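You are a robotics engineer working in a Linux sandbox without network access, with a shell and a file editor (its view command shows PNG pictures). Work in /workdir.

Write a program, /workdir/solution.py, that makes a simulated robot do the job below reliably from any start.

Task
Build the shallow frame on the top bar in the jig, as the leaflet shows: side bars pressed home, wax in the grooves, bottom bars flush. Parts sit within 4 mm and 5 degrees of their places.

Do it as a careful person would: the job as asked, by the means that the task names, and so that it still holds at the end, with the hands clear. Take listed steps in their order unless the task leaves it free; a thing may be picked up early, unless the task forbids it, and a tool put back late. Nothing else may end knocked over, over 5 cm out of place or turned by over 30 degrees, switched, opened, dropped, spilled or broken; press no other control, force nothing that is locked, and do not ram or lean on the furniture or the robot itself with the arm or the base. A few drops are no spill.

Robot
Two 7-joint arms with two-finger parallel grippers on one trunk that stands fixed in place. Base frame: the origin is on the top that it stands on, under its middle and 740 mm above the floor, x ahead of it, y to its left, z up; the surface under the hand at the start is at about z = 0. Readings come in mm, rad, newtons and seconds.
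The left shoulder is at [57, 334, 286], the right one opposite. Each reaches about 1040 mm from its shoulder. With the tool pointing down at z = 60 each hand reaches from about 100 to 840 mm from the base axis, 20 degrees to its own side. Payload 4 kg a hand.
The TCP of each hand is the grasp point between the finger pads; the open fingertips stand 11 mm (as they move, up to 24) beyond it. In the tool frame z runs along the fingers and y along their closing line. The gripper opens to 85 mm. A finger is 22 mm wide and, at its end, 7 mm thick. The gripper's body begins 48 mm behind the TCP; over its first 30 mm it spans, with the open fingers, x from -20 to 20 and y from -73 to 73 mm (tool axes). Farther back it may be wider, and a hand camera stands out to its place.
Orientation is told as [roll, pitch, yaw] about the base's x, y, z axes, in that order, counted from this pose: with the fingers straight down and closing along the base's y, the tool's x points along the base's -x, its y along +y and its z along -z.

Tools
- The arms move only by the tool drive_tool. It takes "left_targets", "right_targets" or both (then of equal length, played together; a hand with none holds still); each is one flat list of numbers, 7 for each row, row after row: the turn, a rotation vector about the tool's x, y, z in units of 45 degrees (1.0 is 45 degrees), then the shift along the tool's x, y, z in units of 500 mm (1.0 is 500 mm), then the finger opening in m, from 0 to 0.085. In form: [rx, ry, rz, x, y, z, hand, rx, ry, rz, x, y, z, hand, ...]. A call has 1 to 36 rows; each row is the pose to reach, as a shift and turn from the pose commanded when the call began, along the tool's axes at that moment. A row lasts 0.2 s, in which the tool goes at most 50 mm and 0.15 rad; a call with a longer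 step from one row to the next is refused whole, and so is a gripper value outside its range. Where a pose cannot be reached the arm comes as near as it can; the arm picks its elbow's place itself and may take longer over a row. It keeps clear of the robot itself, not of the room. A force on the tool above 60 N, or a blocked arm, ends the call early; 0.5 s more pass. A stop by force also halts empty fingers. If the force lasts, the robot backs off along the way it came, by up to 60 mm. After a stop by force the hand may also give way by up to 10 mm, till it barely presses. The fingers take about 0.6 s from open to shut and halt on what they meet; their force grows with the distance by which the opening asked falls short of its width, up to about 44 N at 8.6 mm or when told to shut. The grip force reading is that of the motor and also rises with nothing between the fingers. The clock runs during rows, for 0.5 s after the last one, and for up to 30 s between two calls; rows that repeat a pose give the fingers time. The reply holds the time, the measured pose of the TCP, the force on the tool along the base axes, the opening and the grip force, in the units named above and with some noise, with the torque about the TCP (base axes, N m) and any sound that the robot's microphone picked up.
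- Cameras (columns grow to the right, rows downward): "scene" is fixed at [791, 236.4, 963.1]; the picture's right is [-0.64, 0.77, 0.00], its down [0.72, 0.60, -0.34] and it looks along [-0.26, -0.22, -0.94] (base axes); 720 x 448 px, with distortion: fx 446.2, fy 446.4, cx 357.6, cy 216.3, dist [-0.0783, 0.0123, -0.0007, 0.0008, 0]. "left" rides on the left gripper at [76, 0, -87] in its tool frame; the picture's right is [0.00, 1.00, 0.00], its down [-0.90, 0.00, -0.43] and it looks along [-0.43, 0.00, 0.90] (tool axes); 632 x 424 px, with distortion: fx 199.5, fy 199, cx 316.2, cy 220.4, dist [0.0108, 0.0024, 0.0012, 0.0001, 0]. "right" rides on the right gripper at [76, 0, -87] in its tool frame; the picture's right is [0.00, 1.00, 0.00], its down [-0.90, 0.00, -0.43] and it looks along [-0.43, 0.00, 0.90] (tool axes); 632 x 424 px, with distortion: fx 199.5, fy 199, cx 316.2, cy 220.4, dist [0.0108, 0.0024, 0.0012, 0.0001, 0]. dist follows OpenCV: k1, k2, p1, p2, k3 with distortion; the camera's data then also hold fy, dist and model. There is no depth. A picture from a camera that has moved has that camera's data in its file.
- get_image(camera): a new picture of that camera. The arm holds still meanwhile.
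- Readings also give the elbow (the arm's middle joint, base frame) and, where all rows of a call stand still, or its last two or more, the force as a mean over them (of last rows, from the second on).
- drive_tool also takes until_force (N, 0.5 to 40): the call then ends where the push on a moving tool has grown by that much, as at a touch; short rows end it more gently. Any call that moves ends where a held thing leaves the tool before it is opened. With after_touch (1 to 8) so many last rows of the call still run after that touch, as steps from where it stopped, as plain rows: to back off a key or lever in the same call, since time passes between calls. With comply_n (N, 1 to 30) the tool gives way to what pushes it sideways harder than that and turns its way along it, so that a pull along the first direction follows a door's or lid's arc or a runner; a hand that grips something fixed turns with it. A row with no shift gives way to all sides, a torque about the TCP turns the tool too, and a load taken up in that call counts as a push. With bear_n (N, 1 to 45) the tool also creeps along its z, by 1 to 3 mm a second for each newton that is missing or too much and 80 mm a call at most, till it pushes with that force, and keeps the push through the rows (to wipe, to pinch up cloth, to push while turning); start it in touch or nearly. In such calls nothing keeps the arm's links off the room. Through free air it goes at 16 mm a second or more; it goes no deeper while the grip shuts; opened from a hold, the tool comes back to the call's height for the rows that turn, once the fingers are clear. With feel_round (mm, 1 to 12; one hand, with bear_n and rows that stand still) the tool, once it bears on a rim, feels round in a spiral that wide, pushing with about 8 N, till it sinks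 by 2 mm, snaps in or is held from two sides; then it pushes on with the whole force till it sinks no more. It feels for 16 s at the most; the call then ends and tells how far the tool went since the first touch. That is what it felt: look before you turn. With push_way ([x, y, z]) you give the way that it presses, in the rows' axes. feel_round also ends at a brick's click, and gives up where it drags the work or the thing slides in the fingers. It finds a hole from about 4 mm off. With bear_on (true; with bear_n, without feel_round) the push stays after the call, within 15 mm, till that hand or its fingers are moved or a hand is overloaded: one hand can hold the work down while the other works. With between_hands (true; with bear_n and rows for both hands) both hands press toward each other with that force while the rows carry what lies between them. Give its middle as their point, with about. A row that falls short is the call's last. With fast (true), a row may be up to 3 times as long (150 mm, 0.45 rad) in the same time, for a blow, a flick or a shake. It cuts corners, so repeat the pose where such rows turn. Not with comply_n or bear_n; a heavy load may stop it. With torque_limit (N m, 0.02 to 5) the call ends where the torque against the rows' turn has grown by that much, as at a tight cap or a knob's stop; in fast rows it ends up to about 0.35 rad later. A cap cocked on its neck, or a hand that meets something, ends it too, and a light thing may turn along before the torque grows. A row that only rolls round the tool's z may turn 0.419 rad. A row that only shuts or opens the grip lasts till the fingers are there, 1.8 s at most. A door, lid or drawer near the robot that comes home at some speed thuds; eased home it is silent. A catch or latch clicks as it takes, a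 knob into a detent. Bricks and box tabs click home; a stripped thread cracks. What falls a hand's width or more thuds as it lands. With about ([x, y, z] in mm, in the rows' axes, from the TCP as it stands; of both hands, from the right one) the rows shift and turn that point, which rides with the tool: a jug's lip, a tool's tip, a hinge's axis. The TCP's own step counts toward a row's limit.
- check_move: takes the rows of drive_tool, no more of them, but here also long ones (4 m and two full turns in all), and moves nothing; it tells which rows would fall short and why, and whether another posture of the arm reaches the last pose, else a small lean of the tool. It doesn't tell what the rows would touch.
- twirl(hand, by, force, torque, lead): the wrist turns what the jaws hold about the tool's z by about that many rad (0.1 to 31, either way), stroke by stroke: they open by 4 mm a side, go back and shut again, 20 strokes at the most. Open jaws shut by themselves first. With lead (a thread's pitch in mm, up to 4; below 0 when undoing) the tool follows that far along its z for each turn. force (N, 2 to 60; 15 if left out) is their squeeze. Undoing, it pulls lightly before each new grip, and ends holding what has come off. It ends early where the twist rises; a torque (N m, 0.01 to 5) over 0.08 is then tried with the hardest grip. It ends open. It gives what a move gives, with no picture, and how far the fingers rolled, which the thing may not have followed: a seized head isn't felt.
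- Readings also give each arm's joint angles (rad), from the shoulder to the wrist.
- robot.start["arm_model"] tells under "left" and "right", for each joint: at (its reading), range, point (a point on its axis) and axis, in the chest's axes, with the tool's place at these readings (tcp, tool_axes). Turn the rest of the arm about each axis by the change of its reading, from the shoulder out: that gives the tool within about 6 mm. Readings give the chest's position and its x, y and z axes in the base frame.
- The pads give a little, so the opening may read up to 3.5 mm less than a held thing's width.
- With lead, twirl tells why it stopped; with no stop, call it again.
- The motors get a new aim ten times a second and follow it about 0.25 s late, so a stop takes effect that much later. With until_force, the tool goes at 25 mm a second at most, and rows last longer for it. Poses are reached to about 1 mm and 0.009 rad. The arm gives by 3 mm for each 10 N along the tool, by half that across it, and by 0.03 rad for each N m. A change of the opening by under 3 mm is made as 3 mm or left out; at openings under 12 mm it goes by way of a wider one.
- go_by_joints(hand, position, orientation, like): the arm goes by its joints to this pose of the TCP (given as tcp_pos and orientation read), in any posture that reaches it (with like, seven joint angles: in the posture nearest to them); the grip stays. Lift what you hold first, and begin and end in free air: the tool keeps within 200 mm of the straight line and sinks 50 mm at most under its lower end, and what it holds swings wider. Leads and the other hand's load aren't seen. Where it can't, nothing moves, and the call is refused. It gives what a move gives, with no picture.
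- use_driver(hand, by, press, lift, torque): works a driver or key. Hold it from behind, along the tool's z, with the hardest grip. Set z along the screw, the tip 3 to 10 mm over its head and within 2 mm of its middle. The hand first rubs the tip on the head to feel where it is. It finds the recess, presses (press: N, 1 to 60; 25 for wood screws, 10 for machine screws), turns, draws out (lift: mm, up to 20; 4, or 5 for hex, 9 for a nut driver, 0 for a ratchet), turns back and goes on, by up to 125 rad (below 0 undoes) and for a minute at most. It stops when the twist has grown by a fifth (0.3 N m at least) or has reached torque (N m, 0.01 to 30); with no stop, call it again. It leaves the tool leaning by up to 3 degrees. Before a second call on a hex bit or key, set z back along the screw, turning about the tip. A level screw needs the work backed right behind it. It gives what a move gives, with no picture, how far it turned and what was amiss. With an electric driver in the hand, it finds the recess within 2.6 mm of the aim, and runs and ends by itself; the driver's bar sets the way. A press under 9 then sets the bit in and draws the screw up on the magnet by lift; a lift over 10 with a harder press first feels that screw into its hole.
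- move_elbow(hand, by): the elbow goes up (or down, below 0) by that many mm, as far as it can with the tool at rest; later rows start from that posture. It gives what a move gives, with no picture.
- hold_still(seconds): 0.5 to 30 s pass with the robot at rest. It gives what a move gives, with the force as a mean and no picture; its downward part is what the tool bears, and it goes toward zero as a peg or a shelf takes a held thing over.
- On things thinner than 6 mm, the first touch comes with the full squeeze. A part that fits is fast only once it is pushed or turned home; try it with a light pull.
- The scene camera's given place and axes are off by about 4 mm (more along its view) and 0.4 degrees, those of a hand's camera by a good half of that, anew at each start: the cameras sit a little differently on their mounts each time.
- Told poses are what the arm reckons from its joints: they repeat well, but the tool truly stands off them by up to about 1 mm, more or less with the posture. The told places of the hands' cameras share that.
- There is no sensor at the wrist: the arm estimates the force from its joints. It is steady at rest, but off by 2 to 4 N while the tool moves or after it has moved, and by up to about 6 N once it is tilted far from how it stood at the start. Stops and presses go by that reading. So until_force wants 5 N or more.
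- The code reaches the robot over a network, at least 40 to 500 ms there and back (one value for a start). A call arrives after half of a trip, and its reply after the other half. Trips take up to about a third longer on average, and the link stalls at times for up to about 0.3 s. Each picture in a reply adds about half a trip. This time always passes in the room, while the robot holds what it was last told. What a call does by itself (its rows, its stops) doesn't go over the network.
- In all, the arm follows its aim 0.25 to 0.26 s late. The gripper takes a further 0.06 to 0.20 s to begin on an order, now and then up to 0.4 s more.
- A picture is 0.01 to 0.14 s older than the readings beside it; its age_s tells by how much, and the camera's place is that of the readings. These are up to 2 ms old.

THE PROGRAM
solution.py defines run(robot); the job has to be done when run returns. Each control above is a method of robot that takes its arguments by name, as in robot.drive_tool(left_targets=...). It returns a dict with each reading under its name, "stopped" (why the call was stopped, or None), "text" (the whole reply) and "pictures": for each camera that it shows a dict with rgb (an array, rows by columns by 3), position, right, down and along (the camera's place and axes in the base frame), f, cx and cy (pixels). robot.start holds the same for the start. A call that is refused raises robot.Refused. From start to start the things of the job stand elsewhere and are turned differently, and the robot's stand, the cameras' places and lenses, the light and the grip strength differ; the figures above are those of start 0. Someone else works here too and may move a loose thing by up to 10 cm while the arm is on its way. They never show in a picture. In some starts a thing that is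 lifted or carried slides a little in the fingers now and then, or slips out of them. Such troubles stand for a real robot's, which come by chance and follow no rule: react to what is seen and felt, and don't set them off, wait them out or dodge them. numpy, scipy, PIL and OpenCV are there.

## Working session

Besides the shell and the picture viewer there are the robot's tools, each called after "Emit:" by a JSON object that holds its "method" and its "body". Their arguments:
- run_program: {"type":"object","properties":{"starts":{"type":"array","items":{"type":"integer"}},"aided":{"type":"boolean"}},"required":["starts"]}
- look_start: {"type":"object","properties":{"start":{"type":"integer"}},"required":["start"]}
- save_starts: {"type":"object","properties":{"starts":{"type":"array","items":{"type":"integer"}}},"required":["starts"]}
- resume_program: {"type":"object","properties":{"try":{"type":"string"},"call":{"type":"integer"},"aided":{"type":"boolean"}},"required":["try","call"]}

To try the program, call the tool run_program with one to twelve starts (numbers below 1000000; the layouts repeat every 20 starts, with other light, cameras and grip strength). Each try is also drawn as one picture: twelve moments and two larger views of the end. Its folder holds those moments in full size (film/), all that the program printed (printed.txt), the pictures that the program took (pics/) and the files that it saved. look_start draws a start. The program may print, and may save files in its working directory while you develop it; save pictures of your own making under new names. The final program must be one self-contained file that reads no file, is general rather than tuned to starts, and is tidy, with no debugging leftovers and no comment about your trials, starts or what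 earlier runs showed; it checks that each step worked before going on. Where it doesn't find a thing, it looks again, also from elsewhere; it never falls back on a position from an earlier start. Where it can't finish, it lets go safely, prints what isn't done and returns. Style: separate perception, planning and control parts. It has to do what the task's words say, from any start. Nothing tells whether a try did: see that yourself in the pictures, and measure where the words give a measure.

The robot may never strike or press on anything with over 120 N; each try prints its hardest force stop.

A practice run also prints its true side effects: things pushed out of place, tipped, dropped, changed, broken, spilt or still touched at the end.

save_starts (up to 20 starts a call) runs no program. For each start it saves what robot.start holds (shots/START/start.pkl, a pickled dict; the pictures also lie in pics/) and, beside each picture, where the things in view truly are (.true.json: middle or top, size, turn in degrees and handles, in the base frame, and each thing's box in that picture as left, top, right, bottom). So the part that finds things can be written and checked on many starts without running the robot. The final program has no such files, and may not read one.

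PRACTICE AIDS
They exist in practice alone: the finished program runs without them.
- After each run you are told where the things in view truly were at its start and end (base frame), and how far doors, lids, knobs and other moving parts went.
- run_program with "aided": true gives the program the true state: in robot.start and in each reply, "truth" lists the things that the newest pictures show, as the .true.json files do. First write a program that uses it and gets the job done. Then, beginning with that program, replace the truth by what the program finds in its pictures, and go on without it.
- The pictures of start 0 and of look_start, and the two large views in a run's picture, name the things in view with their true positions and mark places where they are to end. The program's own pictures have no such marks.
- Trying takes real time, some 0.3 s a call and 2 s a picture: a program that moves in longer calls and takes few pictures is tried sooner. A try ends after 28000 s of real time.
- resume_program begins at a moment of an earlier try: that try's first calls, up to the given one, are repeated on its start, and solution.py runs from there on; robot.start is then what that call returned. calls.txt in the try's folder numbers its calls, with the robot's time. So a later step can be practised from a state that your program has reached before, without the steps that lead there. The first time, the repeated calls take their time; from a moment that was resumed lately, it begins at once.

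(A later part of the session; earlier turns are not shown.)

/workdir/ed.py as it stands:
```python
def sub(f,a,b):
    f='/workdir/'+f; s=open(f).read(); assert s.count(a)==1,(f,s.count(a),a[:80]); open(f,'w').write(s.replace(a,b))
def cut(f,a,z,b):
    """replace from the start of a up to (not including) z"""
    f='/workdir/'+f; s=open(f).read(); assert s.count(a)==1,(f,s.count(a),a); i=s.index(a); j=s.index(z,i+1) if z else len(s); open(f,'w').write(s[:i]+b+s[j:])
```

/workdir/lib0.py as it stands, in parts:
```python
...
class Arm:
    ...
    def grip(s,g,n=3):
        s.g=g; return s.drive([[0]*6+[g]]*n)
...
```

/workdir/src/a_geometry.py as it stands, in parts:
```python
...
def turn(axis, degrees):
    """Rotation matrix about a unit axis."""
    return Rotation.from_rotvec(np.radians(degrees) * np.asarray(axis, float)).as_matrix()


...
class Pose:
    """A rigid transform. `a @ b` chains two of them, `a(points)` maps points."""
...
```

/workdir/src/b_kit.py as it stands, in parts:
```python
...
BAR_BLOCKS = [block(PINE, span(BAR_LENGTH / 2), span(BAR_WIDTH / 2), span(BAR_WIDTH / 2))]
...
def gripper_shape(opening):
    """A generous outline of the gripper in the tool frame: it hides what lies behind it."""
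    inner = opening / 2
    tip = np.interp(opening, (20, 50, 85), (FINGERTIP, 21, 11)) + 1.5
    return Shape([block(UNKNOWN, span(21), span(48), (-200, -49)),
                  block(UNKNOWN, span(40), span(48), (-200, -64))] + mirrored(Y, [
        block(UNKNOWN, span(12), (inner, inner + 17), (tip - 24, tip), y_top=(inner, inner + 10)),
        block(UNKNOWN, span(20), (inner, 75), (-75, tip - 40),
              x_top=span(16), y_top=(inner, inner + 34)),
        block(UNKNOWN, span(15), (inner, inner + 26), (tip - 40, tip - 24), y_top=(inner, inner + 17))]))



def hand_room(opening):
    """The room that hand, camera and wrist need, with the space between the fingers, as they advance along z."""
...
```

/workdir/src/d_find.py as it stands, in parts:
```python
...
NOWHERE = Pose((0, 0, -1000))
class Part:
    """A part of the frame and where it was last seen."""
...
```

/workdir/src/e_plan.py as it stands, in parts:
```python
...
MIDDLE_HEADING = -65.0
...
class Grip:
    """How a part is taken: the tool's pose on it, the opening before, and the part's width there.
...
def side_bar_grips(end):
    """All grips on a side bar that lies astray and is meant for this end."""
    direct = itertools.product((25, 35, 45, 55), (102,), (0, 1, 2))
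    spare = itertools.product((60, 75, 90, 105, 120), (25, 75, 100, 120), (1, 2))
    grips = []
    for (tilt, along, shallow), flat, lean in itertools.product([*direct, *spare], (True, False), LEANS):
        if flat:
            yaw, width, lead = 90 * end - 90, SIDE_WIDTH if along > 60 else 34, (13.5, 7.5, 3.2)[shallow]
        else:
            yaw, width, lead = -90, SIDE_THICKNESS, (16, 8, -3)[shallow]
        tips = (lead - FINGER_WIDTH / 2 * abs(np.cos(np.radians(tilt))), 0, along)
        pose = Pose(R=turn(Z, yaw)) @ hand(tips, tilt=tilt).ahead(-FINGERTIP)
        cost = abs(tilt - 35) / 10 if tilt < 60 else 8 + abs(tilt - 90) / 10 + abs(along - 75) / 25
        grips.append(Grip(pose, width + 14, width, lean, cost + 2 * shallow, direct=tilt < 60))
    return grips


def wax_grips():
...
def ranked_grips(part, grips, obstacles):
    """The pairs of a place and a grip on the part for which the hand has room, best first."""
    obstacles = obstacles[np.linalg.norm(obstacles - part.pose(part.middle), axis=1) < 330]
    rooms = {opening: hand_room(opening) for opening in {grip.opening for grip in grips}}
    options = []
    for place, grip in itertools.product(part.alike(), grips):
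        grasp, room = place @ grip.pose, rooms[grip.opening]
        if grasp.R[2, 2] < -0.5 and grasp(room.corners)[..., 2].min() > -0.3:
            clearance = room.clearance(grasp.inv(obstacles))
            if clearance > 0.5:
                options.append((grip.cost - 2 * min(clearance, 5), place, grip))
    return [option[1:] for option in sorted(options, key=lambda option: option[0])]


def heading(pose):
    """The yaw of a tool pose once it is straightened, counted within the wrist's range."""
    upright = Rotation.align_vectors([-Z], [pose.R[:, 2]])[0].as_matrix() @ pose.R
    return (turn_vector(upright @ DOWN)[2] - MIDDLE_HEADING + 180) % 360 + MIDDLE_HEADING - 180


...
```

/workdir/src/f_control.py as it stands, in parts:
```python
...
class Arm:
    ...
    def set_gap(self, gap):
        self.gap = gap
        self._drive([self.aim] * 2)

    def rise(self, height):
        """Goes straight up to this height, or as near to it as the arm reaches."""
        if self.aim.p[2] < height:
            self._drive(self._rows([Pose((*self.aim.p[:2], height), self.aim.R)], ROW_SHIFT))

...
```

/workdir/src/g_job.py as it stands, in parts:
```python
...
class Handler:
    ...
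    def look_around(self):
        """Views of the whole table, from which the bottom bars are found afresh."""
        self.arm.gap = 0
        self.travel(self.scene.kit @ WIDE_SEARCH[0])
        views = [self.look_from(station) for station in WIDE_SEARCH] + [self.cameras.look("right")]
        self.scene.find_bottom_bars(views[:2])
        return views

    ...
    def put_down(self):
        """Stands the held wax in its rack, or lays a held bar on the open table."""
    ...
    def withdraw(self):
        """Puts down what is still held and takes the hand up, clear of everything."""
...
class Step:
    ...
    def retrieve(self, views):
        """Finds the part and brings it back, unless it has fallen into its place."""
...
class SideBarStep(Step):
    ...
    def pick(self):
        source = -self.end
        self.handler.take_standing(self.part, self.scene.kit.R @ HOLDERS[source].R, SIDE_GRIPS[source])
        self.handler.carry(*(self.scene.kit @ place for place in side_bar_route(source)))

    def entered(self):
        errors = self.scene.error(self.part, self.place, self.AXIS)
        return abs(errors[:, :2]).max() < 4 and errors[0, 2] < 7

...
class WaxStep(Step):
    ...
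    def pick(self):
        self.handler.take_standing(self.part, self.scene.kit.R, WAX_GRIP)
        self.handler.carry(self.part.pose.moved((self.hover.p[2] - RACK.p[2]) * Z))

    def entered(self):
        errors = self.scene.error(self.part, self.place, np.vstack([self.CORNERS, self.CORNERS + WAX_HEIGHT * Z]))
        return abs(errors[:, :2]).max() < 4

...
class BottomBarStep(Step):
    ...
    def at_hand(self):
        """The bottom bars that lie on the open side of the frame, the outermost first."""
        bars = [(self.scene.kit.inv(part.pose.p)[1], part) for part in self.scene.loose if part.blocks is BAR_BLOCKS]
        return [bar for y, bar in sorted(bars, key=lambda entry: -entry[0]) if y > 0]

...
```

```bash
cd /workdir; sed -n 1,290p src/g_job.py
```

```text
# ======================================================================
# Control: handling parts
# ======================================================================

class Handler:
    """Finds, takes, carries and puts down the parts of a scene."""

    def __init__(self, robot):
        self.arm, self.observer = Arm(robot, "left"), Arm(robot, "right")
        self.cameras = Cameras(robot, (self.arm, self.observer))
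        self.scene = self.held = self.in_hand = None
        self.missed = []

    def prepare(self):
        """Brings both arms into their postures and measures where everything stands."""
        self.observer.raise_elbow(80)
        self.observer.gap = 0
        self.observer.rise(SAFE_HEIGHT)
        self.arm.rise(SAFE_HEIGHT)
        self.flip_wrist()
        for overview in OVERVIEWS:
            self.arm.rise(SAFE_HEIGHT)
            self.arm.go(overview)
            views = [self.cameras.look()]
            self.scene = Scene.find(views[0])
            if self.scene and self.survey(views):
                return
        raise Failure("the jig with its parts was not found")

    def flip_wrist(self):
        for pose in (OVERVIEWS[0], STRAIGHT_WRIST, *OVERVIEWS):
            if self.arm.take_posture(pose, WORK_POSTURE):
                return
            self.arm.go(STRAIGHT_WRIST)
        raise Failure("the arm found no way into its working posture")

    def survey(self, views):
        self.observer.go(self.scene.kit @ OBSERVER)
        views += [self.cameras.look("right")] + [self.look_from(station) for station in SURVEY]
        if not self.scene.survey(views):
            return False
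        self.cameras.fix_mounts()
        self.scene.find_bottom_bars(views[:1])
        return True

    def look_from(self, station):
        self.arm.go(self.scene.kit @ station)
        return self.cameras.look()

    def look_at_frame(self):
        views = [self.look_from(ABOVE_FRAME), self.cameras.look("right")]
        if not self.scene.locate_frame(views):
            raise Failure("the frame has left its place")
        return views

    def look_around(self):
        """Views of the whole table, from which the bottom bars are found afresh."""
        self.arm.gap = 0
        self.travel(self.scene.kit @ WIDE_SEARCH[0])
        views = [self.look_from(station) for station in WIDE_SEARCH] + [self.cameras.look("right")]
        self.scene.find_bottom_bars(views[:2])
        return views

    def travel(self, goal):
        for pose in turning_route(self.scene.kit, self.arm.aim, goal):
            if not self.arm.aim.near(pose, 1, 0.5):
                self.arm.go(pose)

    # ---- Taking

    def take(self, part, grip):
        """Grips a part that lies before the fingers; tells whether it is between them."""
        grasp = part.pose @ grip.pose
        self.arm.go(grasp.ahead(-48))
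        if not self.arm.feel(grasp, step=5) or np.linalg.norm(self.arm.pose.p - grasp.p) < 2.5:
            self.arm.set_gap(0)
            if max(grip.width - 4, 0.5) < self.arm.opening < grip.width + 4:
                self.held, self.in_hand = part, grip.in_hand
                return True
            self.arm.set_gap(grip.opening)
        self.arm.go(grasp.ahead(-70))
        return False

    def take_standing(self, part, upright, grip):
        """Takes a part from its holder, after a last look at it, and draws it up out of that."""
        self.arm.gap = grip.opening
        approach = (Pose(part.pose.p, upright) @ grip.pose).ahead(-70)
        self.arm.go(approach.moved(40 * Z), approach)
        guesses = [part.pose.moved(shift) for shift in (0 * X, 4 * X, -4 * X, 4 * Y, -4 * Y)]
        if not self.scene.locate(self.cameras.look_both(), part, guesses, (1, 1, 0.2, 1, 0.5, 0.5)):
            raise Failure("the %s is not in its holder" % part.name)
        height = grip.pose.p[2] * Z
        part.pose = Pose(part.pose(height) - height, upright)
        if not self.take(part, grip):
            raise Failure("the %s could not be taken" % part.name)
        self.carry(part.pose.moved(35 * Z), step=15)

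    def fetch(self, part, grips, views):
        """Takes up a part that lies astray, and tells whether the grip will do for fitting it."""
        for _ in range(4):
            self.travel(self.scene.kit @ TURNING)
            place, grip = self.choose_grip(part, grips)
            self.arm.gap = grip.opening
            above, before = approach_route(place @ grip.pose)
            self.travel(above)
            self.arm.go(before)
            views = views + [self.cameras.look()]
            if not self.scene.locate_about(views, part, part.pose @ Pose(part.middle), 1):
                break
            part.match(place)
            if (part.pose @ grip.pose).near(place @ grip.pose, 4, 15):
                if self.take(part, grip):
                    self.arm.go(self.arm.aim.moved(20 * Z), step=7)
                    self.arm.go(lifted(self.arm.aim, part, self.in_hand))
                    return grip.direct
                self.missed.append(place @ grip.pose)
                break
            self.arm.go(above)
        raise Failure("the %s could not be taken up" % part.name)

    def choose_grip(self, part, grips):
        """The best grip that has room, is in reach and has not failed before."""
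        beyond = []
        for place, grip in ranked_grips(part, grips, self.scene.obstacles(without=part)):
            grasp = place @ grip.pose
            if not any(grasp.near(pose, 10, 8) for pose in self.missed + beyond):
                above, before = approach_route(grasp)
                route = turning_route(self.scene.kit, self.arm.aim, above)
                if self.arm.can_reach(route + [before, grasp, lifted(grasp, part, grip.in_hand)]):
                    return place, grip
                beyond.append(grasp)
        raise Failure("the %s lies where the fingers cannot get at it" % part.name)

    # ---- Carrying

    def tool_for(self, place):
        """The tool pose that brings the held part to a place."""
        return place @ self.in_hand.inv

    def tool_at(self, point):
        """The tool pose that shifts the held part's origin to a point and leaves its turn alone."""
        return Pose(point - self.arm.pose.R @ self.in_hand.p, self.arm.aim.R)

    def held_height(self):
        """The height of the held part's origin over the table, if it has not moved in the fingers."""
        return self.scene.frame.inv(self.arm.pose(self.in_hand.p))[2]

    def carry(self, *places, step=ROW_SHIFT):
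        self.arm.go(*map(self.tool_for, places), step=step)
        if self.arm.opening < 0.3:
            raise Failure("the %s slipped from the fingers" % self.held.name)

    def measure_held(self, hover):
        """Shows the held part to both cameras and finds out how it sits in the fingers."""
        for aside in (0, 12, 24):
            self.carry(self.scene.kit @ hover.moved((0, np.copysign(aside, hover.p[1]), aside / 2)))
            views = self.cameras.look_both()
            self.held.pose = self.arm.pose @ self.in_hand
            if self.scene.locate_frame(views) and self.scene.locate_held(views, self.held, self.arm.pose):
                self.in_hand = self.arm.pose.inv @ self.held.pose
                return
        raise Failure("the %s was not seen in the fingers" % self.held.name)

    def line_up(self, place):
        """Carries the held part to a place. The wrist turns in coarse steps, so it may try again."""
        self.carry(place)
        for _ in range(3):
            if abs(turn_vector(self.arm.pose.R @ self.arm.aim.R.T)[2]) < 0.13:
                return
            self.carry(place @ Pose(Z, turn(unit(X + Z), 1.6)), place)

    # ---- Letting go

    def let_go(self, opening, clearance):
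        """Opens the fingers and draws them straight back."""
        self.held.pose, self.held = self.arm.pose @ self.in_hand, None
        self.arm.set_gap(opening)
        self.arm.go(self.arm.aim.ahead(-clearance))

    def put_down(self):
        """Stands the held wax in its rack, or lays a held bar on the open table."""
        kit, part = self.scene.kit, self.held
        self.arm.rise(lifted(self.arm.aim, part, self.in_hand).p[2])
        if part is self.scene.wax:
            self.travel(self.tool_for(kit @ RACK.moved(OVER_ALL * Z)))
            for aside in (0, 1.5, -1.5, 3, -3):
                self.carry(kit @ RACK.moved((0, aside, 65)))
                if not self.arm.feel(self.tool_for(kit @ RACK.moved((0, aside, 2)))) or self.held_height() < 20:
                    break
                self.arm.go(self.arm.aim.moved(10 * Z))
        else:
            laying = laying_pose(kit, part, self.in_hand, self.scene.obstacles(without=part))
            self.travel(laying.moved(60 * Z))
            self.arm.feel(laying.moved(0.5 * Z), force=5)
        self.let_go(self.arm.opening + 14, 60)

    def withdraw(self):
        """Puts down what is still held and takes the hand up, clear of everything."""
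        try:
            if self.held and self.arm.opening > 0.3:
                self.put_down()
        except Failure:
            if self.held and self.arm.opening > 0.3:
                raise
        if self.held:
            self.held = None
            self.arm.set_gap(14)
        self.arm.rise(300)


# ======================================================================
# The job
# ======================================================================

class Step:
    """Fits one part: picks it, inserts it and sees it home. A part that goes astray is sought and tried anew."""

    ATTEMPTS = 7

    def __init__(self, handler, part, place, hover, grips):
        self.handler, self.arm, self.cameras, self.scene = handler, handler.arm, handler.cameras, handler.scene
        self.part, self.place, self.hover, self.grips = part, place, hover, grips

    def run(self):
        begin = self.pick
        for attempts_left in reversed(range(self.ATTEMPTS)):
            try:
                begin()
                if self.handler.held:
                    self.insert()
                self.finish()
                self.scene.join(self.part, self.place)
                return
            except Failure:
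                if not attempts_left:
                    raise
                self.handler.withdraw()
                begin = self.recover

    def recover(self):
        self.part.pose = NOWHERE
        self.retrieve(self.handler.look_around())

    def retrieve(self, views):
        """Finds the part and brings it back, unless it has fallen into its place."""
        if not self.scene.locate_anywhere(views, self.part):
            raise Failure("the %s was not found" % self.part.name)
        if self.part.blocks is not BAR_BLOCKS:
            self.scene.find_bottom_bars(views[:2])
        self.part.match(self.scene.frame)
        if not self.entered():
            if not self.handler.fetch(self.part, self.grips, views):
                raise Failure("the %s has to be laid down for a better grip" % self.part.name)
            self.handler.travel(self.handler.tool_for(self.scene.kit @ self.hover.moved(34 * Z)))


class SideBarStep(Step):
    NUDGES = (0, 0, 0.7, -0.7, 1.4, -1.4)
    AXIS = np.array([(0, 0, 0), (0, 0, SIDE_LENGTH)])

    def __init__(self, handler, end):
        super().__init__(handler, handler.scene.side_bars[-end], NECKS[end], SIDE_HOVERS[end], side_bar_grips(end))
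        self.end, self.snapped = end, False

    def pick(self):
        source = -self.end
        self.handler.take_standing(self.part, self.scene.kit.R @ HOLDERS[source].R, SIDE_GRIPS[source])
        self.handler.carry(*(self.scene.kit @ place for place in side_bar_route(source)))

    def entered(self):
        errors = self.scene.error(self.part, self.place, self.AXIS)
        return abs(errors[:, :2]).max() < 4 and errors[0, 2] < 7

    def insert(self):
        if not any(self.enter_neck(nudge) for nudge in self.NUDGES):
            raise Failure("the side bar does not go onto its neck")
        self.snapped = self.arm.snapped or self.arm.press(23)
        self.handler.let_go(self.arm.opening + 21, 60)

    def enter_neck(self, nudge):
        """Lowers the fork just outside the top bar's shoulder, leans it on that, and feels for the neck."""
        handler, end = self.handler, self.end
        handler.measure_held(self.hover)
        neck = self.scene.frame @ self.place @ Pose(nudge * X)
        handler.carry(neck @ Pose((1.5 * end, 0, 30)))
        if not self.arm.feel(handler.tool_at(neck((1.5 * end, 0, 13.5)))):
            for aside in (0, 1, -1, 2, -2):
                over = handler.tool_at(neck((-0.5 * end, aside, 13.5)))
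```

```bash
cd /workdir; sed -n 290,540p src/g_job.py; cat tail.py x_drop.py res.py ed.py
```

```text
                over = handler.tool_at(neck((-0.5 * end, aside, 13.5)))
                self.arm.go(Pose((*self.arm.aim.p[:2], over.p[2]), over.R), over)
                self.arm.feel(handler.tool_at(neck((-0.3 * end, aside, -3))))
                if self.arm.snapped or handler.held_height() < JIG_TOP + 4.5:
                    return True
                if abs(handler.held_height() - LUG_TOP) > 2.5:
                    break
        self.arm.go(self.arm.aim.moved((JIG_TOP + 40 - handler.held_height()) * Z), step=15)
        return False

    def finish(self):
        snapped, self.snapped = self.snapped, False
        seated = snapped and self.seated()
        for _ in range(2):
            if seated and snapped:
                break
            snapped = self.press_prongs() or snapped
            seated = self.seated()
        if not seated:
            raise Failure("the side bar is not home")
        self.arm.rise(260)

    def seated(self):
        guesses = [self.scene.frame @ self.place @ Pose(rise * Z) for rise in (0, 4, 8)]
        if not self.scene.locate(self.cameras.look_both(), self.part, guesses, (0.5, 0.4, 1.5, 1.5, 1, 0.3)):
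            raise Failure("the side bar does not stand on its neck")
        foot, top = self.scene.error(self.part, self.place, self.AXIS)
        return foot[2] < 2.5 and abs(top[0]) < 3

    def press_prongs(self):
        """Presses the bar home with the fingertips, harder than a grip on it can."""
        over = self.scene.frame @ fingertips_at((NECK_X * self.end, 0, FRAME_TOP + 9), self.end)
        self.arm.rise(260)
        self.arm.gap = 17
        self.handler.travel(over.moved(60 * Z))
        self.arm.go(over)
        snapped = self.arm.feel(over.moved(-14 * Z), step=3) and (self.arm.snapped or self.arm.press(50))
        self.arm.gap = 50
        self.arm.go(over.moved(10 * Z), (self.scene.frame @ self.place @ SIDE_GRIPS[-self.end].pose).ahead(-100))
        return snapped


class WaxStep(Step):
    NUDGES = ((0, 0), (0, 0), (0.6, 0), (-0.6, 0), (0, 1), (0, -1), (1.2, 0), (-1.2, 0))
    CORNERS = np.array([(-WAX_LENGTH / 2, 0, 0), (WAX_LENGTH / 2, 0, 0)])
    LOWERED = (115, 86)

    def __init__(self, handler):
        super().__init__(handler, handler.scene.wax, WAX_PLACE, WAX_HOVER, wax_grips())

    def pick(self):
        self.handler.take_standing(self.part, self.scene.kit.R, WAX_GRIP)
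        self.handler.carry(self.part.pose.moved((self.hover.p[2] - RACK.p[2]) * Z))

    def entered(self):
        errors = self.scene.error(self.part, self.place, np.vstack([self.CORNERS, self.CORNERS + WAX_HEIGHT * Z]))
        return abs(errors[:, :2]).max() < 4

    def insert(self):
        """Lowers the sheet as far as the fingers can follow; from there it slides home by its weight."""
        if not any(self.enter_grooves(nudge) for nudge in self.NUDGES):
            raise Failure("the wax does not go into the grooves")
        for height in self.LOWERED:
            if self.arm.feel(self.handler.tool_for(self.scene.frame @ Pose(height * Z)), force=5):
                self.arm.go(self.arm.aim.moved(4 * Z))
                break
        self.handler.let_go(12, 70)

    def enter_grooves(self, nudge):
        """Lowers the sheet's corners into the mouths of the grooves and sees whether both went in."""
        handler, wax = self.handler, self.part
        handler.measure_held(self.hover)
        mouth = self.scene.frame @ Pose((*nudge, FRAME_TOP))
        handler.carry(self.scene.kit @ self.hover)
        handler.line_up(mouth @ Pose(16 * Z))
        touched = self.arm.feel(handler.tool_at(mouth(-13 * Z)), force=5)
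        views = self.cameras.look_both()
        wax.pose = self.arm.pose @ handler.in_hand
        if not touched and self.scene.locate_frame(views) and self.scene.locate_held(views, wax, self.arm.pose):
            corners = self.scene.error(wax, Pose(FRAME_TOP * Z), self.CORNERS)
            if corners[:, 2].max() < -10.5 and abs(corners[:, 1]).max() < 2.5:
                handler.in_hand = self.arm.pose.inv @ wax.pose
                return True
        self.arm.go(self.arm.aim.moved(40 * Z), step=15)
        return False

    def finish(self):
        for _ in range(4):
            if self.home():
                return
            self.ease()
        raise Failure("the wax is not home")

    def home(self):
        views = self.handler.look_at_frame()
        guesses = [self.scene.frame @ Pose(height * Z) for height in np.arange(WAX_HOME, FRAME_TOP, 6)]
        if not self.scene.locate(views, self.part, guesses, (0.7, 0.3, 3, 0.1, 0.7, 0.05)):
            raise Failure("the wax is not seen in the frame")
        return abs(self.scene.error(self.part, self.place, self.CORNERS)).max() < 2.5

    def ease(self):
        """Takes hold of a sheet that hangs askew in the grooves, and sets it level so that it can slide on."""
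        height = (self.scene.frame.inv @ self.part.pose)(self.CORNERS)[:, 2].max()
        self.arm.gap = WAX_GRIP.opening
        if not self.handler.take(self.part, WAX_GRIP):
            raise Failure("the wax could not be taken again")
        self.handler.carry(self.scene.frame @ Pose((height + 3) * Z), step=3)
        self.handler.let_go(12, 70)


class BottomBarStep(Step):
    NUDGES = (0, 0, 0.6, -0.6, 1.2, -1.2)
    ENDS = np.array([(-NECK_X, 0, 0), (NECK_X, 0, 0)])

    def __init__(self, handler):
        self.slots = [slot for slot in SLOTS if slot not in handler.scene.fitted.values()]
        super().__init__(handler, None, self.slots[0], BAR_HOVER, bottom_bar_grips())

    def at_hand(self):
        """The bottom bars that lie on the open side of the frame, the outermost first."""
        bars = [(self.scene.kit.inv(part.pose.p)[1], part) for part in self.scene.loose if part.blocks is BAR_BLOCKS]
        return [bar for y, bar in sorted(bars, key=lambda entry: -entry[0]) if y > 0]

    def search(self):
        views = []
        for station in BAR_SEARCH:
            views.append(self.handler.look_from(station))
            if len(views) > 1:
                self.scene.find_bottom_bars(views[-2:])
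                if self.at_hand():
                    return self.at_hand()[0], views[-2:]
        raise Failure("no bottom bar was found")

    def pick(self):
        self.arm.gap = BAR_GRIP.opening
        for _ in range(4):
            bar, views = self.search()
            if self.scene.kit.inv(bar.pose.p)[1] > CLEAR_OF_FRAME:
                break
            self.rake_out(bar)
        else:
            raise Failure("the bottom bar does not come away from the frame")
        self.part, grasp = bar, bar.pose @ BAR_GRIP.pose
        self.arm.go(grasp.moved(150 * Z), grasp.moved(70 * Z))
        close = [self.cameras.look()]
        if not (self.scene.locate_lying(close + views, bar, self.scene.scenery(without=bar))
                and self.scene.locate(close, bar, [bar.pose], (0, 1, 0, 0, 0, 0.2))
                and self.handler.take(bar, BAR_GRIP)):
            raise Failure("the bottom bar could not be taken")
        self.handler.carry(bar.pose.moved(25 * Z), step=15)
        self.handler.carry(Pose((*bar.pose.p[:2], self.hover.p[2]), self.scene.kit.R))

    def rake_out(self, bar):
        """Draws a bar away from the frame, where upright fingers have no room."""
        straddle, drawn = (self.scene.kit @ pose for pose in rake_poses(self.scene.kit.inv @ bar.pose))
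        self.arm.go(straddle.ahead(-200), straddle.ahead(-20))
        if self.arm.feel(straddle):
            self.arm.go(self.arm.aim.ahead(-1))
        self.arm.set_gap(13)
        self.arm.feel(drawn.moved((self.arm.aim.p[2] - drawn.p[2]) * Z), force=10, step=5)
        self.arm.set_gap(BAR_GRIP.opening)
        self.arm.go(self.arm.aim.ahead(-30), self.arm.aim.ahead(-30).moved(180 * Z))

    def recover(self):
        """Goes after a bar that is not lying at hand, if there is one; else after the outermost."""
        views = self.handler.look_around()
        bars = self.at_hand()
        if len(bars) >= len(self.slots):
            self.scene.loose.remove(bars[0])
        else:
            self.scene.loose = bars
        self.part = Part("bottom bar", BAR_BLOCKS)
        self.scene.loose.append(self.part)
        self.retrieve(views)

    def entered(self):
        for slot in self.slots:
            if (abs(self.scene.error(self.part, slot, self.ENDS)) < (4, 5, 11)).all():
                self.place = slot
                return True
        return False

    def insert(self):
        handler = self.handler
        handler.measure_held(self.hover)
        slot = self.scene.frame @ self.place
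        handler.line_up(slot @ Pose(22 * Z))
        below = WAX_HOME + WAX_HEIGHT if len(self.slots) > 1 else FRAME_TOP
        lowest = handler.tool_at(slot.p)
        room = self.scene.frame.inv(lowest.ahead(FINGERTIP).p)[2] - below - 1.2
        self.arm.feel(lowest.moved(-min(room, 0) * Z), force=5)
        handler.let_go(14, 30)

    def finish(self):
        """Checks that the bar lies flush in its slots; an end that stands proud is centred till it drops in."""
        for nudge in self.NUDGES:
            views = self.handler.look_at_frame()
            slot = self.scene.frame @ self.place
            guesses = [slot @ Pose((0, aside, (near + far) / 2), turn(Y, np.degrees((near - far) / (2 * NECK_X))))
                       for near in (0, 8) for far in (0, 8) for aside in (0, -2, 2)]
            if not self.scene.locate(views, self.part, guesses, (3, 1.5, 1.5, 2, 0.5, 0.5)):
                raise Failure("the bottom bar is not in its slots")
            ends = self.scene.error(self.part, self.place, self.ENDS)
            if abs(ends[:, 1:]).max() < 2.5:
                return
            self.centre_end(slot, NEAR if ends[0, 2] > ends[1, 2] else FAR, nudge)
        raise Failure("the bottom bar does not lie flush")

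    def centre_end(self, slot, end, nudge):
        pinch = slot @ fingertips_at((140 * end, nudge, BAR_WIDTH / 2 + 1.2), end)
        self.arm.gap = 24
        self.arm.go(pinch.moved(60 * Z), pinch.moved(15 * Z))
        if self.arm.feel(pinch, force=5):
            self.arm.go(self.arm.aim.moved(1.5 * Z))
        self.arm.set_gap(0)
        self.arm.set_gap(14)
        self.arm.go(pinch.moved(60 * Z))


def inspect(handler):
    """Looks the finished frame over."""
    misplaced = handler.scene.misplaced(handler.look_at_frame())
    if misplaced:
        raise Failure("out of place: " + ", ".join(part.name for part in misplaced))


def run(robot):
    handler = Handler(robot)
    steps = [("finding the parts", handler.prepare),
             ("the far side bar", lambda: SideBarStep(handler, FAR).run()),
             ("the near side bar", lambda: SideBarStep(handler, NEAR).run()),
             ("the wax", lambda: WaxStep(handler).run()),
             ("the first bottom bar", lambda: BottomBarStep(handler).run()),
             ("the second bottom bar", lambda: BottomBarStep(handler).run()),
             ("the last check", lambda: inspect(handler))]
    try:
        while steps:
            steps[0][1]()
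            del steps[0]
        print("The frame is built.")
    except (Failure, robot.Refused) as trouble:
        print("Not done: %s (%s)." % (", ".join(name for name, _ in steps), trouble))
    try:
        handler.withdraw()
    except (Failure, robot.Refused) as trouble:
        print("The hand could not withdraw: %s." % trouble)


# ---------------- dev tail
import pickle as _pk, time as _tm, functools as _ft
np.set_printoptions(precision=1,suppress=True,linewidth=170)
VERB=VERBOSE_
class _Rec:
    def __init__(s,r): s.r=r; s.start=r.start; s.Refused=r.Refused; s.state=r.start; s.truth=r.start.get('truth'); s.n=0; s.calls=0; s.tag=''; s.slip=None; s.log=open('log.txt','w')
    def say(s,*a,v=1):
        t=' '.join(str(x) for x in ('%.0f#%d'%(s.state['time'],s.calls),)+a); s.log.write(t+'\n'); s.log.flush()
        if v<=VERB: print(t)
    def __getattr__(s,name):
        def f(**kw):
            d=getattr(s.r,name)(**kw); s.calls+=1
            if 'truth' in d: s.truth=d['truth']
            if name=='get_image':
                s.n+=1; _pk.dump(dict(pictures=d['pictures'],state={k:v for k,v in s.state.items() if k not in('pictures','arm_model')},truth=s.truth,tag=s.tag),open('%03d_%s_%s.pkl'%(s.n,s.tag,kw['camera']),'wb'))
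            elif name=='check_move': s.say('    check',d['text'][:150],v=3)
            else:
                s.state=d
                ex=[l for l in d['text'].split('\n') if not l.startswith(('time:','left_','right_','chest','left joints allow','right joints allow','stops so far','every row','left hand would fall short')) and 'as much as was asked' not in l]
                if ex: s.say('>>',' | '.join(ex)[:200],v=2 if ex==['heard: snap'] or name=='move_elbow' else 0)
                if s.slip: s.say('   landed',[(t['centre'],t['yaw'],t['tilt'],t['foot_top_z']) for t in s.truth or [] if s.slip in t['name']],v=0); s.slip=None
                if 'left the tool' in d['text']: s.slip=s.job.held.name.split()[0] if s.job.held else 'xx'
                s.say('   ',name,d['left_tcp_pos'],np.degrees(d['left_orientation']),'f',d['left_contact_force'],'m',d['left_moment'],'w',d['left_grip_width'],'TOUCH' if d['stopped'] else '',s.tr_near(np.array(d['left_tcp_pos'])) if s.job.held else '',v=0 if 'left the tool' in d['text'] else 3)
            return d
        return f
    def tr_near(s,p,name=None):
        name=name or s.job.held.name.split()[0]
        c=[t for t in s.truth or [] if name in t['name']]
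        if not c: return ''
        t=min(c,key=lambda t:np.linalg.norm(np.array(t['centre'])-p)); return '%s y%s t%s z%s'%(t['centre'],t['yaw'],t['tilt'],t['foot_top_z'])
def _wrap(cls,name,fmt=None,v=2,tag=False,vbad=None):
    f=getattr(cls,name)
    @_ft.wraps(f)
    def g(*a,**k):
        if tag: old=REC.tag; REC.tag=name
        t=_tm.process_time()
        try: r=f(*a,**k)
        except Exception as e:
            raise
        finally:
            if tag: REC.tag=old
        REC.say(name,'->',r if isinstance(r,(bool,np.bool_)) else '',fmt(r,*a) if fmt else '',v=vbad if vbad is not None and isinstance(r,(bool,np.bool_)) and not r else v); return r
    setattr(cls,name,g)
_bf=best_fit
def best_fit(views,guesses,scenery):
    b=_bf(views,guesses,scenery); REC.sup=b.support; return b
def _pp(p): return '%s %s'%(p.p.round(1),str(turn_vector(p.R).round(2).tolist()))
_CEN={'side bar':70,'wax sheet':62,'bottom bar':0}
def _part(part,sc):
    c=part.pose([0,0,_CEN[part.name]]); return '%s sup %.2f centre %s rel %s | %s'%(part.name,REC.sup,c,_pp(sc.frame.inv@part.pose),REC.tr_near(c,part.name.split()[0]))
_fit=fit
def fit(views,things,*a,**k):
    _fit(views,things,*a,**k); REC.sups=np.round([t.support for t in things],2).tolist()
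_wrap(Scene,'survey',lambda r,s,v:'%s %s'%(_pp(s.kit),REC.sups),vbad=0)
_wrap(Scene,'locate_frame',lambda r,s,v:_pp(s.kit.inv@s.frame)+' sup %s'%REC.sups,vbad=0)
_wrap(Scene,'locate',lambda r,s,v,p,*a:_part(p,s),v=3)
_wrap(Scene,'locate_held',lambda r,s,v,p,*a:_part(p,s),vbad=0)
_wrap(Scene,'locate_anywhere',lambda r,s,v,p,*a:_part(p,s),v=1,vbad=0)
_wrap(Scene,'locate_about',lambda r,s,v,p,*a:_part(p,s),v=2)
_wrap(Scene,'find_bottom_bars',lambda r,s,v:[_pp(s.kit.inv@b.pose) for b in r])
_wrap(Arm,'press',vbad=0)
for _n in ('prepare','take_standing','measure_held','look_around','fetch'): _wrap(Handler,_n,tag=True,v=3)
_wrap(Handler,'take',lambda r,j,p,*a:'%s w %s'%(p.name,j.arm.opening),vbad=0)
def _cg(r,h,p,g):
    G=r[0]@r[1].pose; return 'cost %.1f direct %s w %s heading %.0f down %.2f tcp %s'%(r[1].cost,r[1].direct,r[1].width,heading(G),G.R[2,2],h.scene.kit.inv(G.p))
_wrap(Handler,'choose_grip',_cg,v=0); _wrap(Handler,'put_down',v=0)
_wrap(SideBarStep,'enter_neck',lambda r,j,*a:a,tag=True,vbad=0)
_wrap(WaxStep,'enter_grooves',lambda r,j,*a:a,tag=True,vbad=0)
_wrap(WaxStep,'ease',v=0)
_wrap(SideBarStep,'seated',lambda r,j:_part(j.part,j.scene),tag=True,vbad=0)
_wrap(WaxStep,'home',lambda r,j:_part(j.part,j.scene),tag=True,vbad=0)
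_wrap(BottomBarStep,'finish',lambda r,j:_part(j.part,j.scene),tag=True)
_wrap(BottomBarStep,'pick',tag=True,v=3)
_wrap(SideBarStep,'press_prongs',v=0); _wrap(BottomBarStep,'centre_end',lambda r,j,s,*a:a,v=0); _wrap(BottomBarStep,'rake_out',v=2)
_fi=Failure.__init__
def _finit(s,*a): _fi(s,*a); REC.say('FAIL',*a,v=0)
Failure.__init__=_finit
_ji=Handler.__init__
def _init(s,r): REC.job=s; s.held=None; _ji(s,r)
Handler.__init__=_init
_run=run
def run(robot):
    global REC; REC=_Rec(robot); _run(REC)

# ---- dev: deliberate drops
import zlib as _zl
DROP={'plan':None}
_drv=Arm._drive
def _drive(s,poses,**o):
    j=REC.job; P=DROP['plan']
    if s.side=='left' and j.held is not None and P and not o:
        if DROP.get('part') is not j.held: DROP['part']=j.held; DROP['dist']=0
        key=[k for k in P if {'s1':j.scene.side_bars[NEAR],'s2':j.scene.side_bars[FAR],'w':j.scene.wax}.get(k,j.held if k[0]=='b' and len(j.scene.fitted)==2+int(k[1]) else None) is j.held]
        if key:
            prev=s.aim
            for i,p in enumerate(poses):
                DROP['dist']+=np.linalg.norm(p.p-prev.p); prev=p
                if DROP['dist']>P[key[0]]:
                    del P[key[0]]
                    rows=[]; seq=(list(poses)+[poses[-1]]*3)[:i+3]
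                    for k,pose in enumerate(seq):
                        st=s.aim.inv@pose; rows+=[*(turn_vector(st.R)/45),*(st.p/500),(s.gap if k<=i else s.opening+7)/1000]
                    s._read(s.robot.drive_tool(left_targets=[float(v) for v in rows])); s.aim=seq[-1]
                    REC.say('DROP',key[0],'%.0f'%DROP['dist'],j.scene.kit.inv((p@j.in_hand).p),v=0); REC.slip=j.held.name.split()[0]
                    _drv(s,[s.aim]*5)
                    if s.opening<0.5: raise Failure('a part slipped from the fingers')
                    REC.say('caught again',v=0); return _drv(s,poses[i+3:] or poses[-1:])
    return _drv(s,poses,**o)
Arm._drive=_drive
LEN={'s1':680,'s2':680,'w':240,'b1':320,'b2':320}
LO={'w':100,'b1':200,'b2':200}
def _plan(robot,kinds):
    r=np.random.default_rng(_zl.crc32(np.asarray(robot.start['pictures']['scene']['rgb']).tobytes()))
    ks=kinds[r.integers(len(kinds))]
    DROP['plan']={k:r.uniform(LO.get(k,25),LEN[k]) for k in ks.split()}
_run2=run
def run(robot):
    _plan(robot,KINDS); _run2(robot)
import sys,glob,re,pickle,numpy as np
for d in sorted(glob.glob('runs/%s_*'%sys.argv[1]),key=lambda s:int(s.split('start')[1])):
    L=open(d+'/log.txt').read().split('\n')
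    print('==',d,L[-2].split()[0])
    for l in L:
        if re.search(sys.argv[2],l): print('  ',l[:int(sys.argv[3]) if len(sys.argv)>3 else 190])
def sub(f,a,b):
    f='/workdir/'+f; s=open(f).read(); assert s.count(a)==1,(f,s.count(a),a[:80]); open(f,'w').write(s.replace(a,b))
def cut(f,a,z,b):
    """replace from the start of a up to (not including) z"""
    f='/workdir/'+f; s=open(f).read(); assert s.count(a)==1,(f,s.count(a),a); i=s.index(a); j=s.index(z,i+1) if z else len(s); open(f,'w').write(s[:i]+b+s[j:])
```

```bash
cd /workdir; cat > /tmp/e1.py <<'EOF'
from ed import *
cut('src/g_job.py','    def withdraw(self):','\n\n# =====','''    def withdraw(self):
        """Puts down what is still held and takes the hand up, clear of everything."""
        if self.held and self.arm.opening > 0.3:
            self.put_down()
        elif self.held:
            self.held = None
            self.arm.set_gap(14)
        self.arm.rise(300)
''')
sub('src/g_job.py','''                self.handler.withdraw()
                begin = self.recover

    def recover(self):
        self.part.pose = NOWHERE
''','''                begin = self.recover

    def recover(self):
        self.handler.withdraw()
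        self.part.pose = NOWHERE
''')
cut('src/g_job.py','''    def recover(self):
        """Goes after''','    def entered(self):\n        for slot','''    def recover(self):
        """Begins anew if enough bars lie at hand; else goes after the one that is missing."""
        self.handler.withdraw()
        views = self.handler.look_around()
        bars = self.at_hand()
        if len(bars) >= len(self.slots):
            self.pick()
        else:
            self.part = Part("bottom bar", BAR_BLOCKS)
            self.scene.loose = bars + [self.part]
            self.retrieve(views)

''')
sub('src/e_plan.py','''                options.append((grip.cost - 2 * min(clearance, 5), place, grip))''','''                twist = abs(heading(grasp) - MIDDLE_HEADING)
                options.append((grip.cost - 2 * min(clearance, 5) + twist / 90, place, grip))''')
sub('src/e_plan.py','''        grips.append(Grip(pose, width + 14, width, lean, cost + 2 * shallow, direct=tilt < 60))
''','''        grips.append(Grip(pose, width + 14, width, lean, cost + 2 * shallow, direct=tilt < 60))
        if tilt >= 60:
            grips.append(Grip(pose @ Pose(R=turn(Z, 180)), width + 14, width, lean, cost + 2 * shallow, direct=False))
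''')
sub('src/b_kit.py','''(inner, inner + 17))]))



''','''(inner, inner + 17))]))


''')
EOF
python /tmp/e1.py; PYTHONPATH=. python /tmp/e1.py 2>&1 | tail -1; grep -n "twist" src/e_plan.py; ./mk.sh 0
```

```text
AssertionError: ('/workdir/src/g_job.py', 0, '                self.handler.withdraw()\n                begin = self.recover\n\n  ')
96:                twist = abs(heading(grasp) - MIDDLE_HEADING)
97:                options.append((grip.cost - 2 * min(clearance, 5) + twist / 90, place, grip))
built
```

```bash
cd /workdir; grep -n "def withdraw" -A16 src/g_job.py
```

```text
199:    def withdraw(self):
200-        """Puts down what is still held and takes the hand up, clear of everything."""
201-        if self.held and self.arm.opening > 0.3:
202-            self.put_down()
203-        elif self.held:
204-            self.held = None
205-            self.arm.set_gap(14)
206-        self.arm.rise(300)
207-
208-
209-# ======================================================================
210-# The job
211-# ======================================================================
212-
213-class Step:
214-    """Fits one part: picks it, inserts it and sees it home. A part that goes astray is sought and tried anew."""
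215-
```

Emit:
{"method": "run_program", "body": {"starts": [3,31,34,12,18,2], "aided": true}}

```text
start 3: the program ran to its end; ended at 303 s after 211 calls; force stops 0; side effects: none; picture: runs/031_start3/film.png
truly, at the start (base frame, mm): wax foundation sheet middle [580.0, -37.0, 70.0], turned 180.0 degrees; frame bottom bar middle [556.0, 165.0, 12.0], turned 165.0 degrees; frame bottom bar middle [580.0, 77.0, 18.0], turned 180.0 degrees; frame side bar middle [815.0, -35.0, 78.0], turned -90.0 degrees; frame side bar middle [345.0, -35.0, 78.0], turned -90.0 degrees; leaflet middle [611.0, -259.0, 133.0], turned -172.0 degrees; frame top bar middle [580.0, 32.0, 23.0], turned 180.0 degrees
truly, at the end (base frame, mm): wax foundation sheet middle [580.0, 32.0, 88.0], turned 180.0 degrees; frame bottom bar middle [579.0, 26.0, 150.0], turned 180.0 degrees; frame bottom bar middle [580.0, 38.0, 150.0], turned 180.0 degrees; frame side bar middle [406.0, 32.0, 84.0], turned 1.0 degrees; frame side bar middle [753.0, 32.0, 84.0], turned 0.0 degrees; leaflet middle [611.0, -259.0, 133.0], turned -172.0 degrees; frame top bar middle [580.0, 32.0, 23.0], turned 180.0 degrees
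81#53 FAIL the side bar slipped from the fingers
110#72 choose_grip ->  cost 1.0 direct True w 28.0 heading 84 down -0.64 tcp [-158.6  152.7   28.3]
166#104 >> left hand out of reach, approached as far as the arm can: row 1 (row 1: joint 5, 6 at its end (1 is at the shoulder); short by 22.0 mm and 0.0 rad)
189#121 enter_grooves -> False ((0, 0),)
198#130 enter_grooves -> False ((0, 0),)
252#171 centre_end ->  (-1, 0)
The frame is built.

start 31: the program ran to its end; ended at 240 s after 149 calls; force stops 0; side effects: none; picture: runs/031_start31/film.png
truly, at the start (base frame, mm): wax foundation sheet middle [580.0, -37.0, 70.0], turned 180.0 degrees; frame bottom bar middle [601.0, 165.0, 4.0], turned 171.0 degrees; frame bottom bar middle [580.0, 77.0, 18.0], turned 180.0 degrees; frame side bar middle [815.0, -35.0, 78.0], turned -90.0 degrees; frame side bar middle [345.0, -35.0, 78.0], turned -90.0 degrees; leaflet middle [570.0, -294.0, 133.0], turned -174.0 degrees; frame top bar middle [580.0, 32.0, 23.0], turned 180.0 degrees
truly, at the end (base frame, mm): wax foundation sheet middle [579.0, 32.0, 88.0], turned 180.0 degrees; frame bottom bar middle [579.0, 26.0, 150.0], turned 180.0 degrees; frame bottom bar middle [579.0, 38.0, 150.0], turned 180.0 degrees; frame side bar middle [406.0, 32.0, 84.0], turned -180.0 degrees; frame side bar middle [753.0, 32.0, 84.0], turned 0.0 degrees; leaflet middle [570.0, -294.0, 133.0], turned -174.0 degrees; frame top bar middle [580.0, 32.0, 23.0], turned 180.0 degrees
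59#30 enter_neck -> False (0,)
The frame is built.

start 34: the program ran to its end; ended at 227 s after 166 calls; force stops 0; side effects: none; picture: runs/031_start34/film.png
truly, at the start (base frame, mm): wax foundation sheet middle [480.0, -37.0, 70.0], turned 180.0 degrees; frame bottom bar middle [521.0, 159.0, 4.0], turned 170.0 degrees; frame bottom bar middle [480.0, 74.0, 18.0], turned 180.0 degrees; frame side bar middle [715.0, -35.0, 78.0], turned -90.0 degrees; frame side bar middle [245.0, -35.0, 78.0], turned -90.0 degrees; leaflet middle [506.0, -256.0, 133.0], turned 179.0 degrees; frame top bar middle [480.0, 32.0, 23.0], turned 180.0 degrees
truly, at the end (base frame, mm): wax foundation sheet middle [480.0, 33.0, 88.0], turned -180.0 degrees; frame bottom bar middle [481.0, 26.0, 150.0], turned -180.0 degrees; frame bottom bar middle [480.0, 38.0, 150.0], turned -180.0 degrees; frame side bar middle [307.0, 32.0, 84.0], turned -180.0 degrees; frame side bar middle [654.0, 32.0, 84.0], turned 0.0 degrees; leaflet middle [506.0, -256.0, 133.0], turned 179.0 degrees; frame top bar middle [480.0, 32.0, 23.0], turned -180.0 degrees
157#112 centre_end ->  (1, 0)
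167#120 centre_end ->  (1, 0)
178#128 centre_end ->  (1, 0.6)
The frame is built.

start 12: the program ran to its end; ended at 292 s after 194 calls; force stops 0; side effects: none; picture: runs/031_start12/film.png
truly, at the start (base frame, mm): wax foundation sheet middle [480.0, -37.0, 70.0], turned 180.0 degrees; frame bottom bar middle [452.0, 164.0, 4.0], turned 171.0 degrees; frame bottom bar middle [480.0, 77.0, 18.0], turned 180.0 degrees; frame side bar middle [715.0, -35.0, 78.0], turned -90.0 degrees; frame side bar middle [245.0, -35.0, 78.0], turned -90.0 degrees; leaflet middle [418.0, -263.0, 133.0], turned 159.0 degrees; frame top bar middle [480.0, 32.0, 23.0], turned 180.0 degrees
truly, at the end (base frame, mm): wax foundation sheet middle [480.0, 32.0, 88.0], turned -180.0 degrees; frame bottom bar middle [479.0, 26.0, 150.0], turned -180.0 degrees; frame bottom bar middle [479.0, 38.0, 150.0], turned -180.0 degrees; frame side bar middle [306.0, 32.0, 84.0], turned -1.0 degrees; frame side bar middle [653.0, 32.0, 84.0], turned 0.0 degrees; leaflet middle [418.0, -263.0, 133.0], turned 159.0 degrees; frame top bar middle [480.0, 32.0, 23.0], turned 180.0 degrees
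86#56 enter_neck -> False (0,)
86#57 >> stopped in row 1 (left hand): the held thing left the tool; the commanded pose is now the measured one
86#57     drive_tool [307.3, 31.2, 174.0] [  0.1 -33.4 -90.2] f [-0.6, -1.6, 1.4] m [0.37, -0.19, -0.02] w 0.0 TOUCH [307.0, 125.0, 33.0] y180.0 t99 z[5.0, 60.0]
86#57 FAIL a part slipped from the fingers
88#58    landed [([307.0, 125.0, 33.0], 180.0, 99, [5.0, 60.0]), ([654.0, 31.0, 84.0], 0.0, 0, [15.0, 154.0])]
114#75 choose_grip ->  cost 3.0 direct True w 9.0 heading -91 down -0.83 tcp [-173.    48.1   58.3]
132#83 choose_grip ->  cost 1.0 direct True w 9.0 heading 90 down -0.59 tcp [-173.1  142.2   33.4]
The frame is built.

start 18: the program ran to its end; ended at 202 s after 163 calls; force stops 0; side effects: none; picture: runs/031_start18/film.png
truly, at the start (base frame, mm): wax foundation sheet middle [530.0, -37.0, 70.0], turned 180.0 degrees; frame bottom bar middle [532.0, 165.0, 4.0], turned 175.0 degrees; frame bottom bar middle [530.0, 77.0, 18.0], turned 180.0 degrees; frame side bar middle [765.0, -35.0, 78.0], turned -90.0 degrees; frame side bar middle [295.0, -35.0, 78.0], turned -90.0 degrees; leaflet middle [475.0, -246.0, 133.0], turned -162.0 degrees; frame top bar middle [530.0, 32.0, 23.0], turned 180.0 degrees
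truly, at the end (base frame, mm): wax foundation sheet middle [530.0, 32.0, 88.0], turned 180.0 degrees; frame bottom bar middle [530.0, 26.0, 150.0], turned 180.0 degrees; frame bottom bar middle [530.0, 39.0, 150.0], turned 180.0 degrees; frame side bar middle [356.0, 32.0, 84.0], turned 180.0 degrees; frame side bar middle [704.0, 32.0, 84.0], turned 0.0 degrees; leaflet middle [475.0, -246.0, 133.0], turned -162.0 degrees; frame top bar middle [530.0, 32.0, 23.0], turned 180.0 degrees
117#93 FAIL the bottom bar could not be taken
The frame is built.

start 2: the program ran to its end; ended at 218 s after 180 calls; force stops 0; side effects: none; picture: runs/031_start2/film.png
truly, at the start (base frame, mm): wax foundation sheet middle [580.0, -37.0, 70.0], turned 180.0 degrees; frame bottom bar middle [534.0, 153.0, 14.0], turned -164.0 degrees; frame bottom bar middle [582.0, 68.0, 18.0], turned 179.0 degrees; frame side bar middle [815.0, -35.0, 78.0], turned -90.0 degrees; frame side bar middle [345.0, -35.0, 78.0], turned -90.0 degrees; frame top bar middle [580.0, 32.0, 23.0], turned 180.0 degrees; leaflet middle [704.0, -274.0, 133.0], turned -160.0 degrees
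truly, at the end (base frame, mm): wax foundation sheet middle [581.0, 32.0, 88.0], turned 180.0 degrees; frame bottom bar middle [580.0, 26.0, 150.0], turned 180.0 degrees; frame bottom bar middle [580.0, 38.0, 150.0], turned 180.0 degrees; frame side bar middle [406.0, 32.0, 84.0], turned 180.0 degrees; frame side bar middle [753.0, 32.0, 84.0], turned 0.0 degrees; frame top bar middle [580.0, 32.0, 23.0], turned 180.0 degrees; leaflet middle [704.0, -274.0, 133.0], turned -160.0 degrees
149#118 centre_end ->  (-1, 0)
158#126 centre_end ->  (-1, 0)
167#134 centre_end ->  (-1, 0.6)
176#142 centre_end ->  (-1, -0.6)
The frame is built.
```

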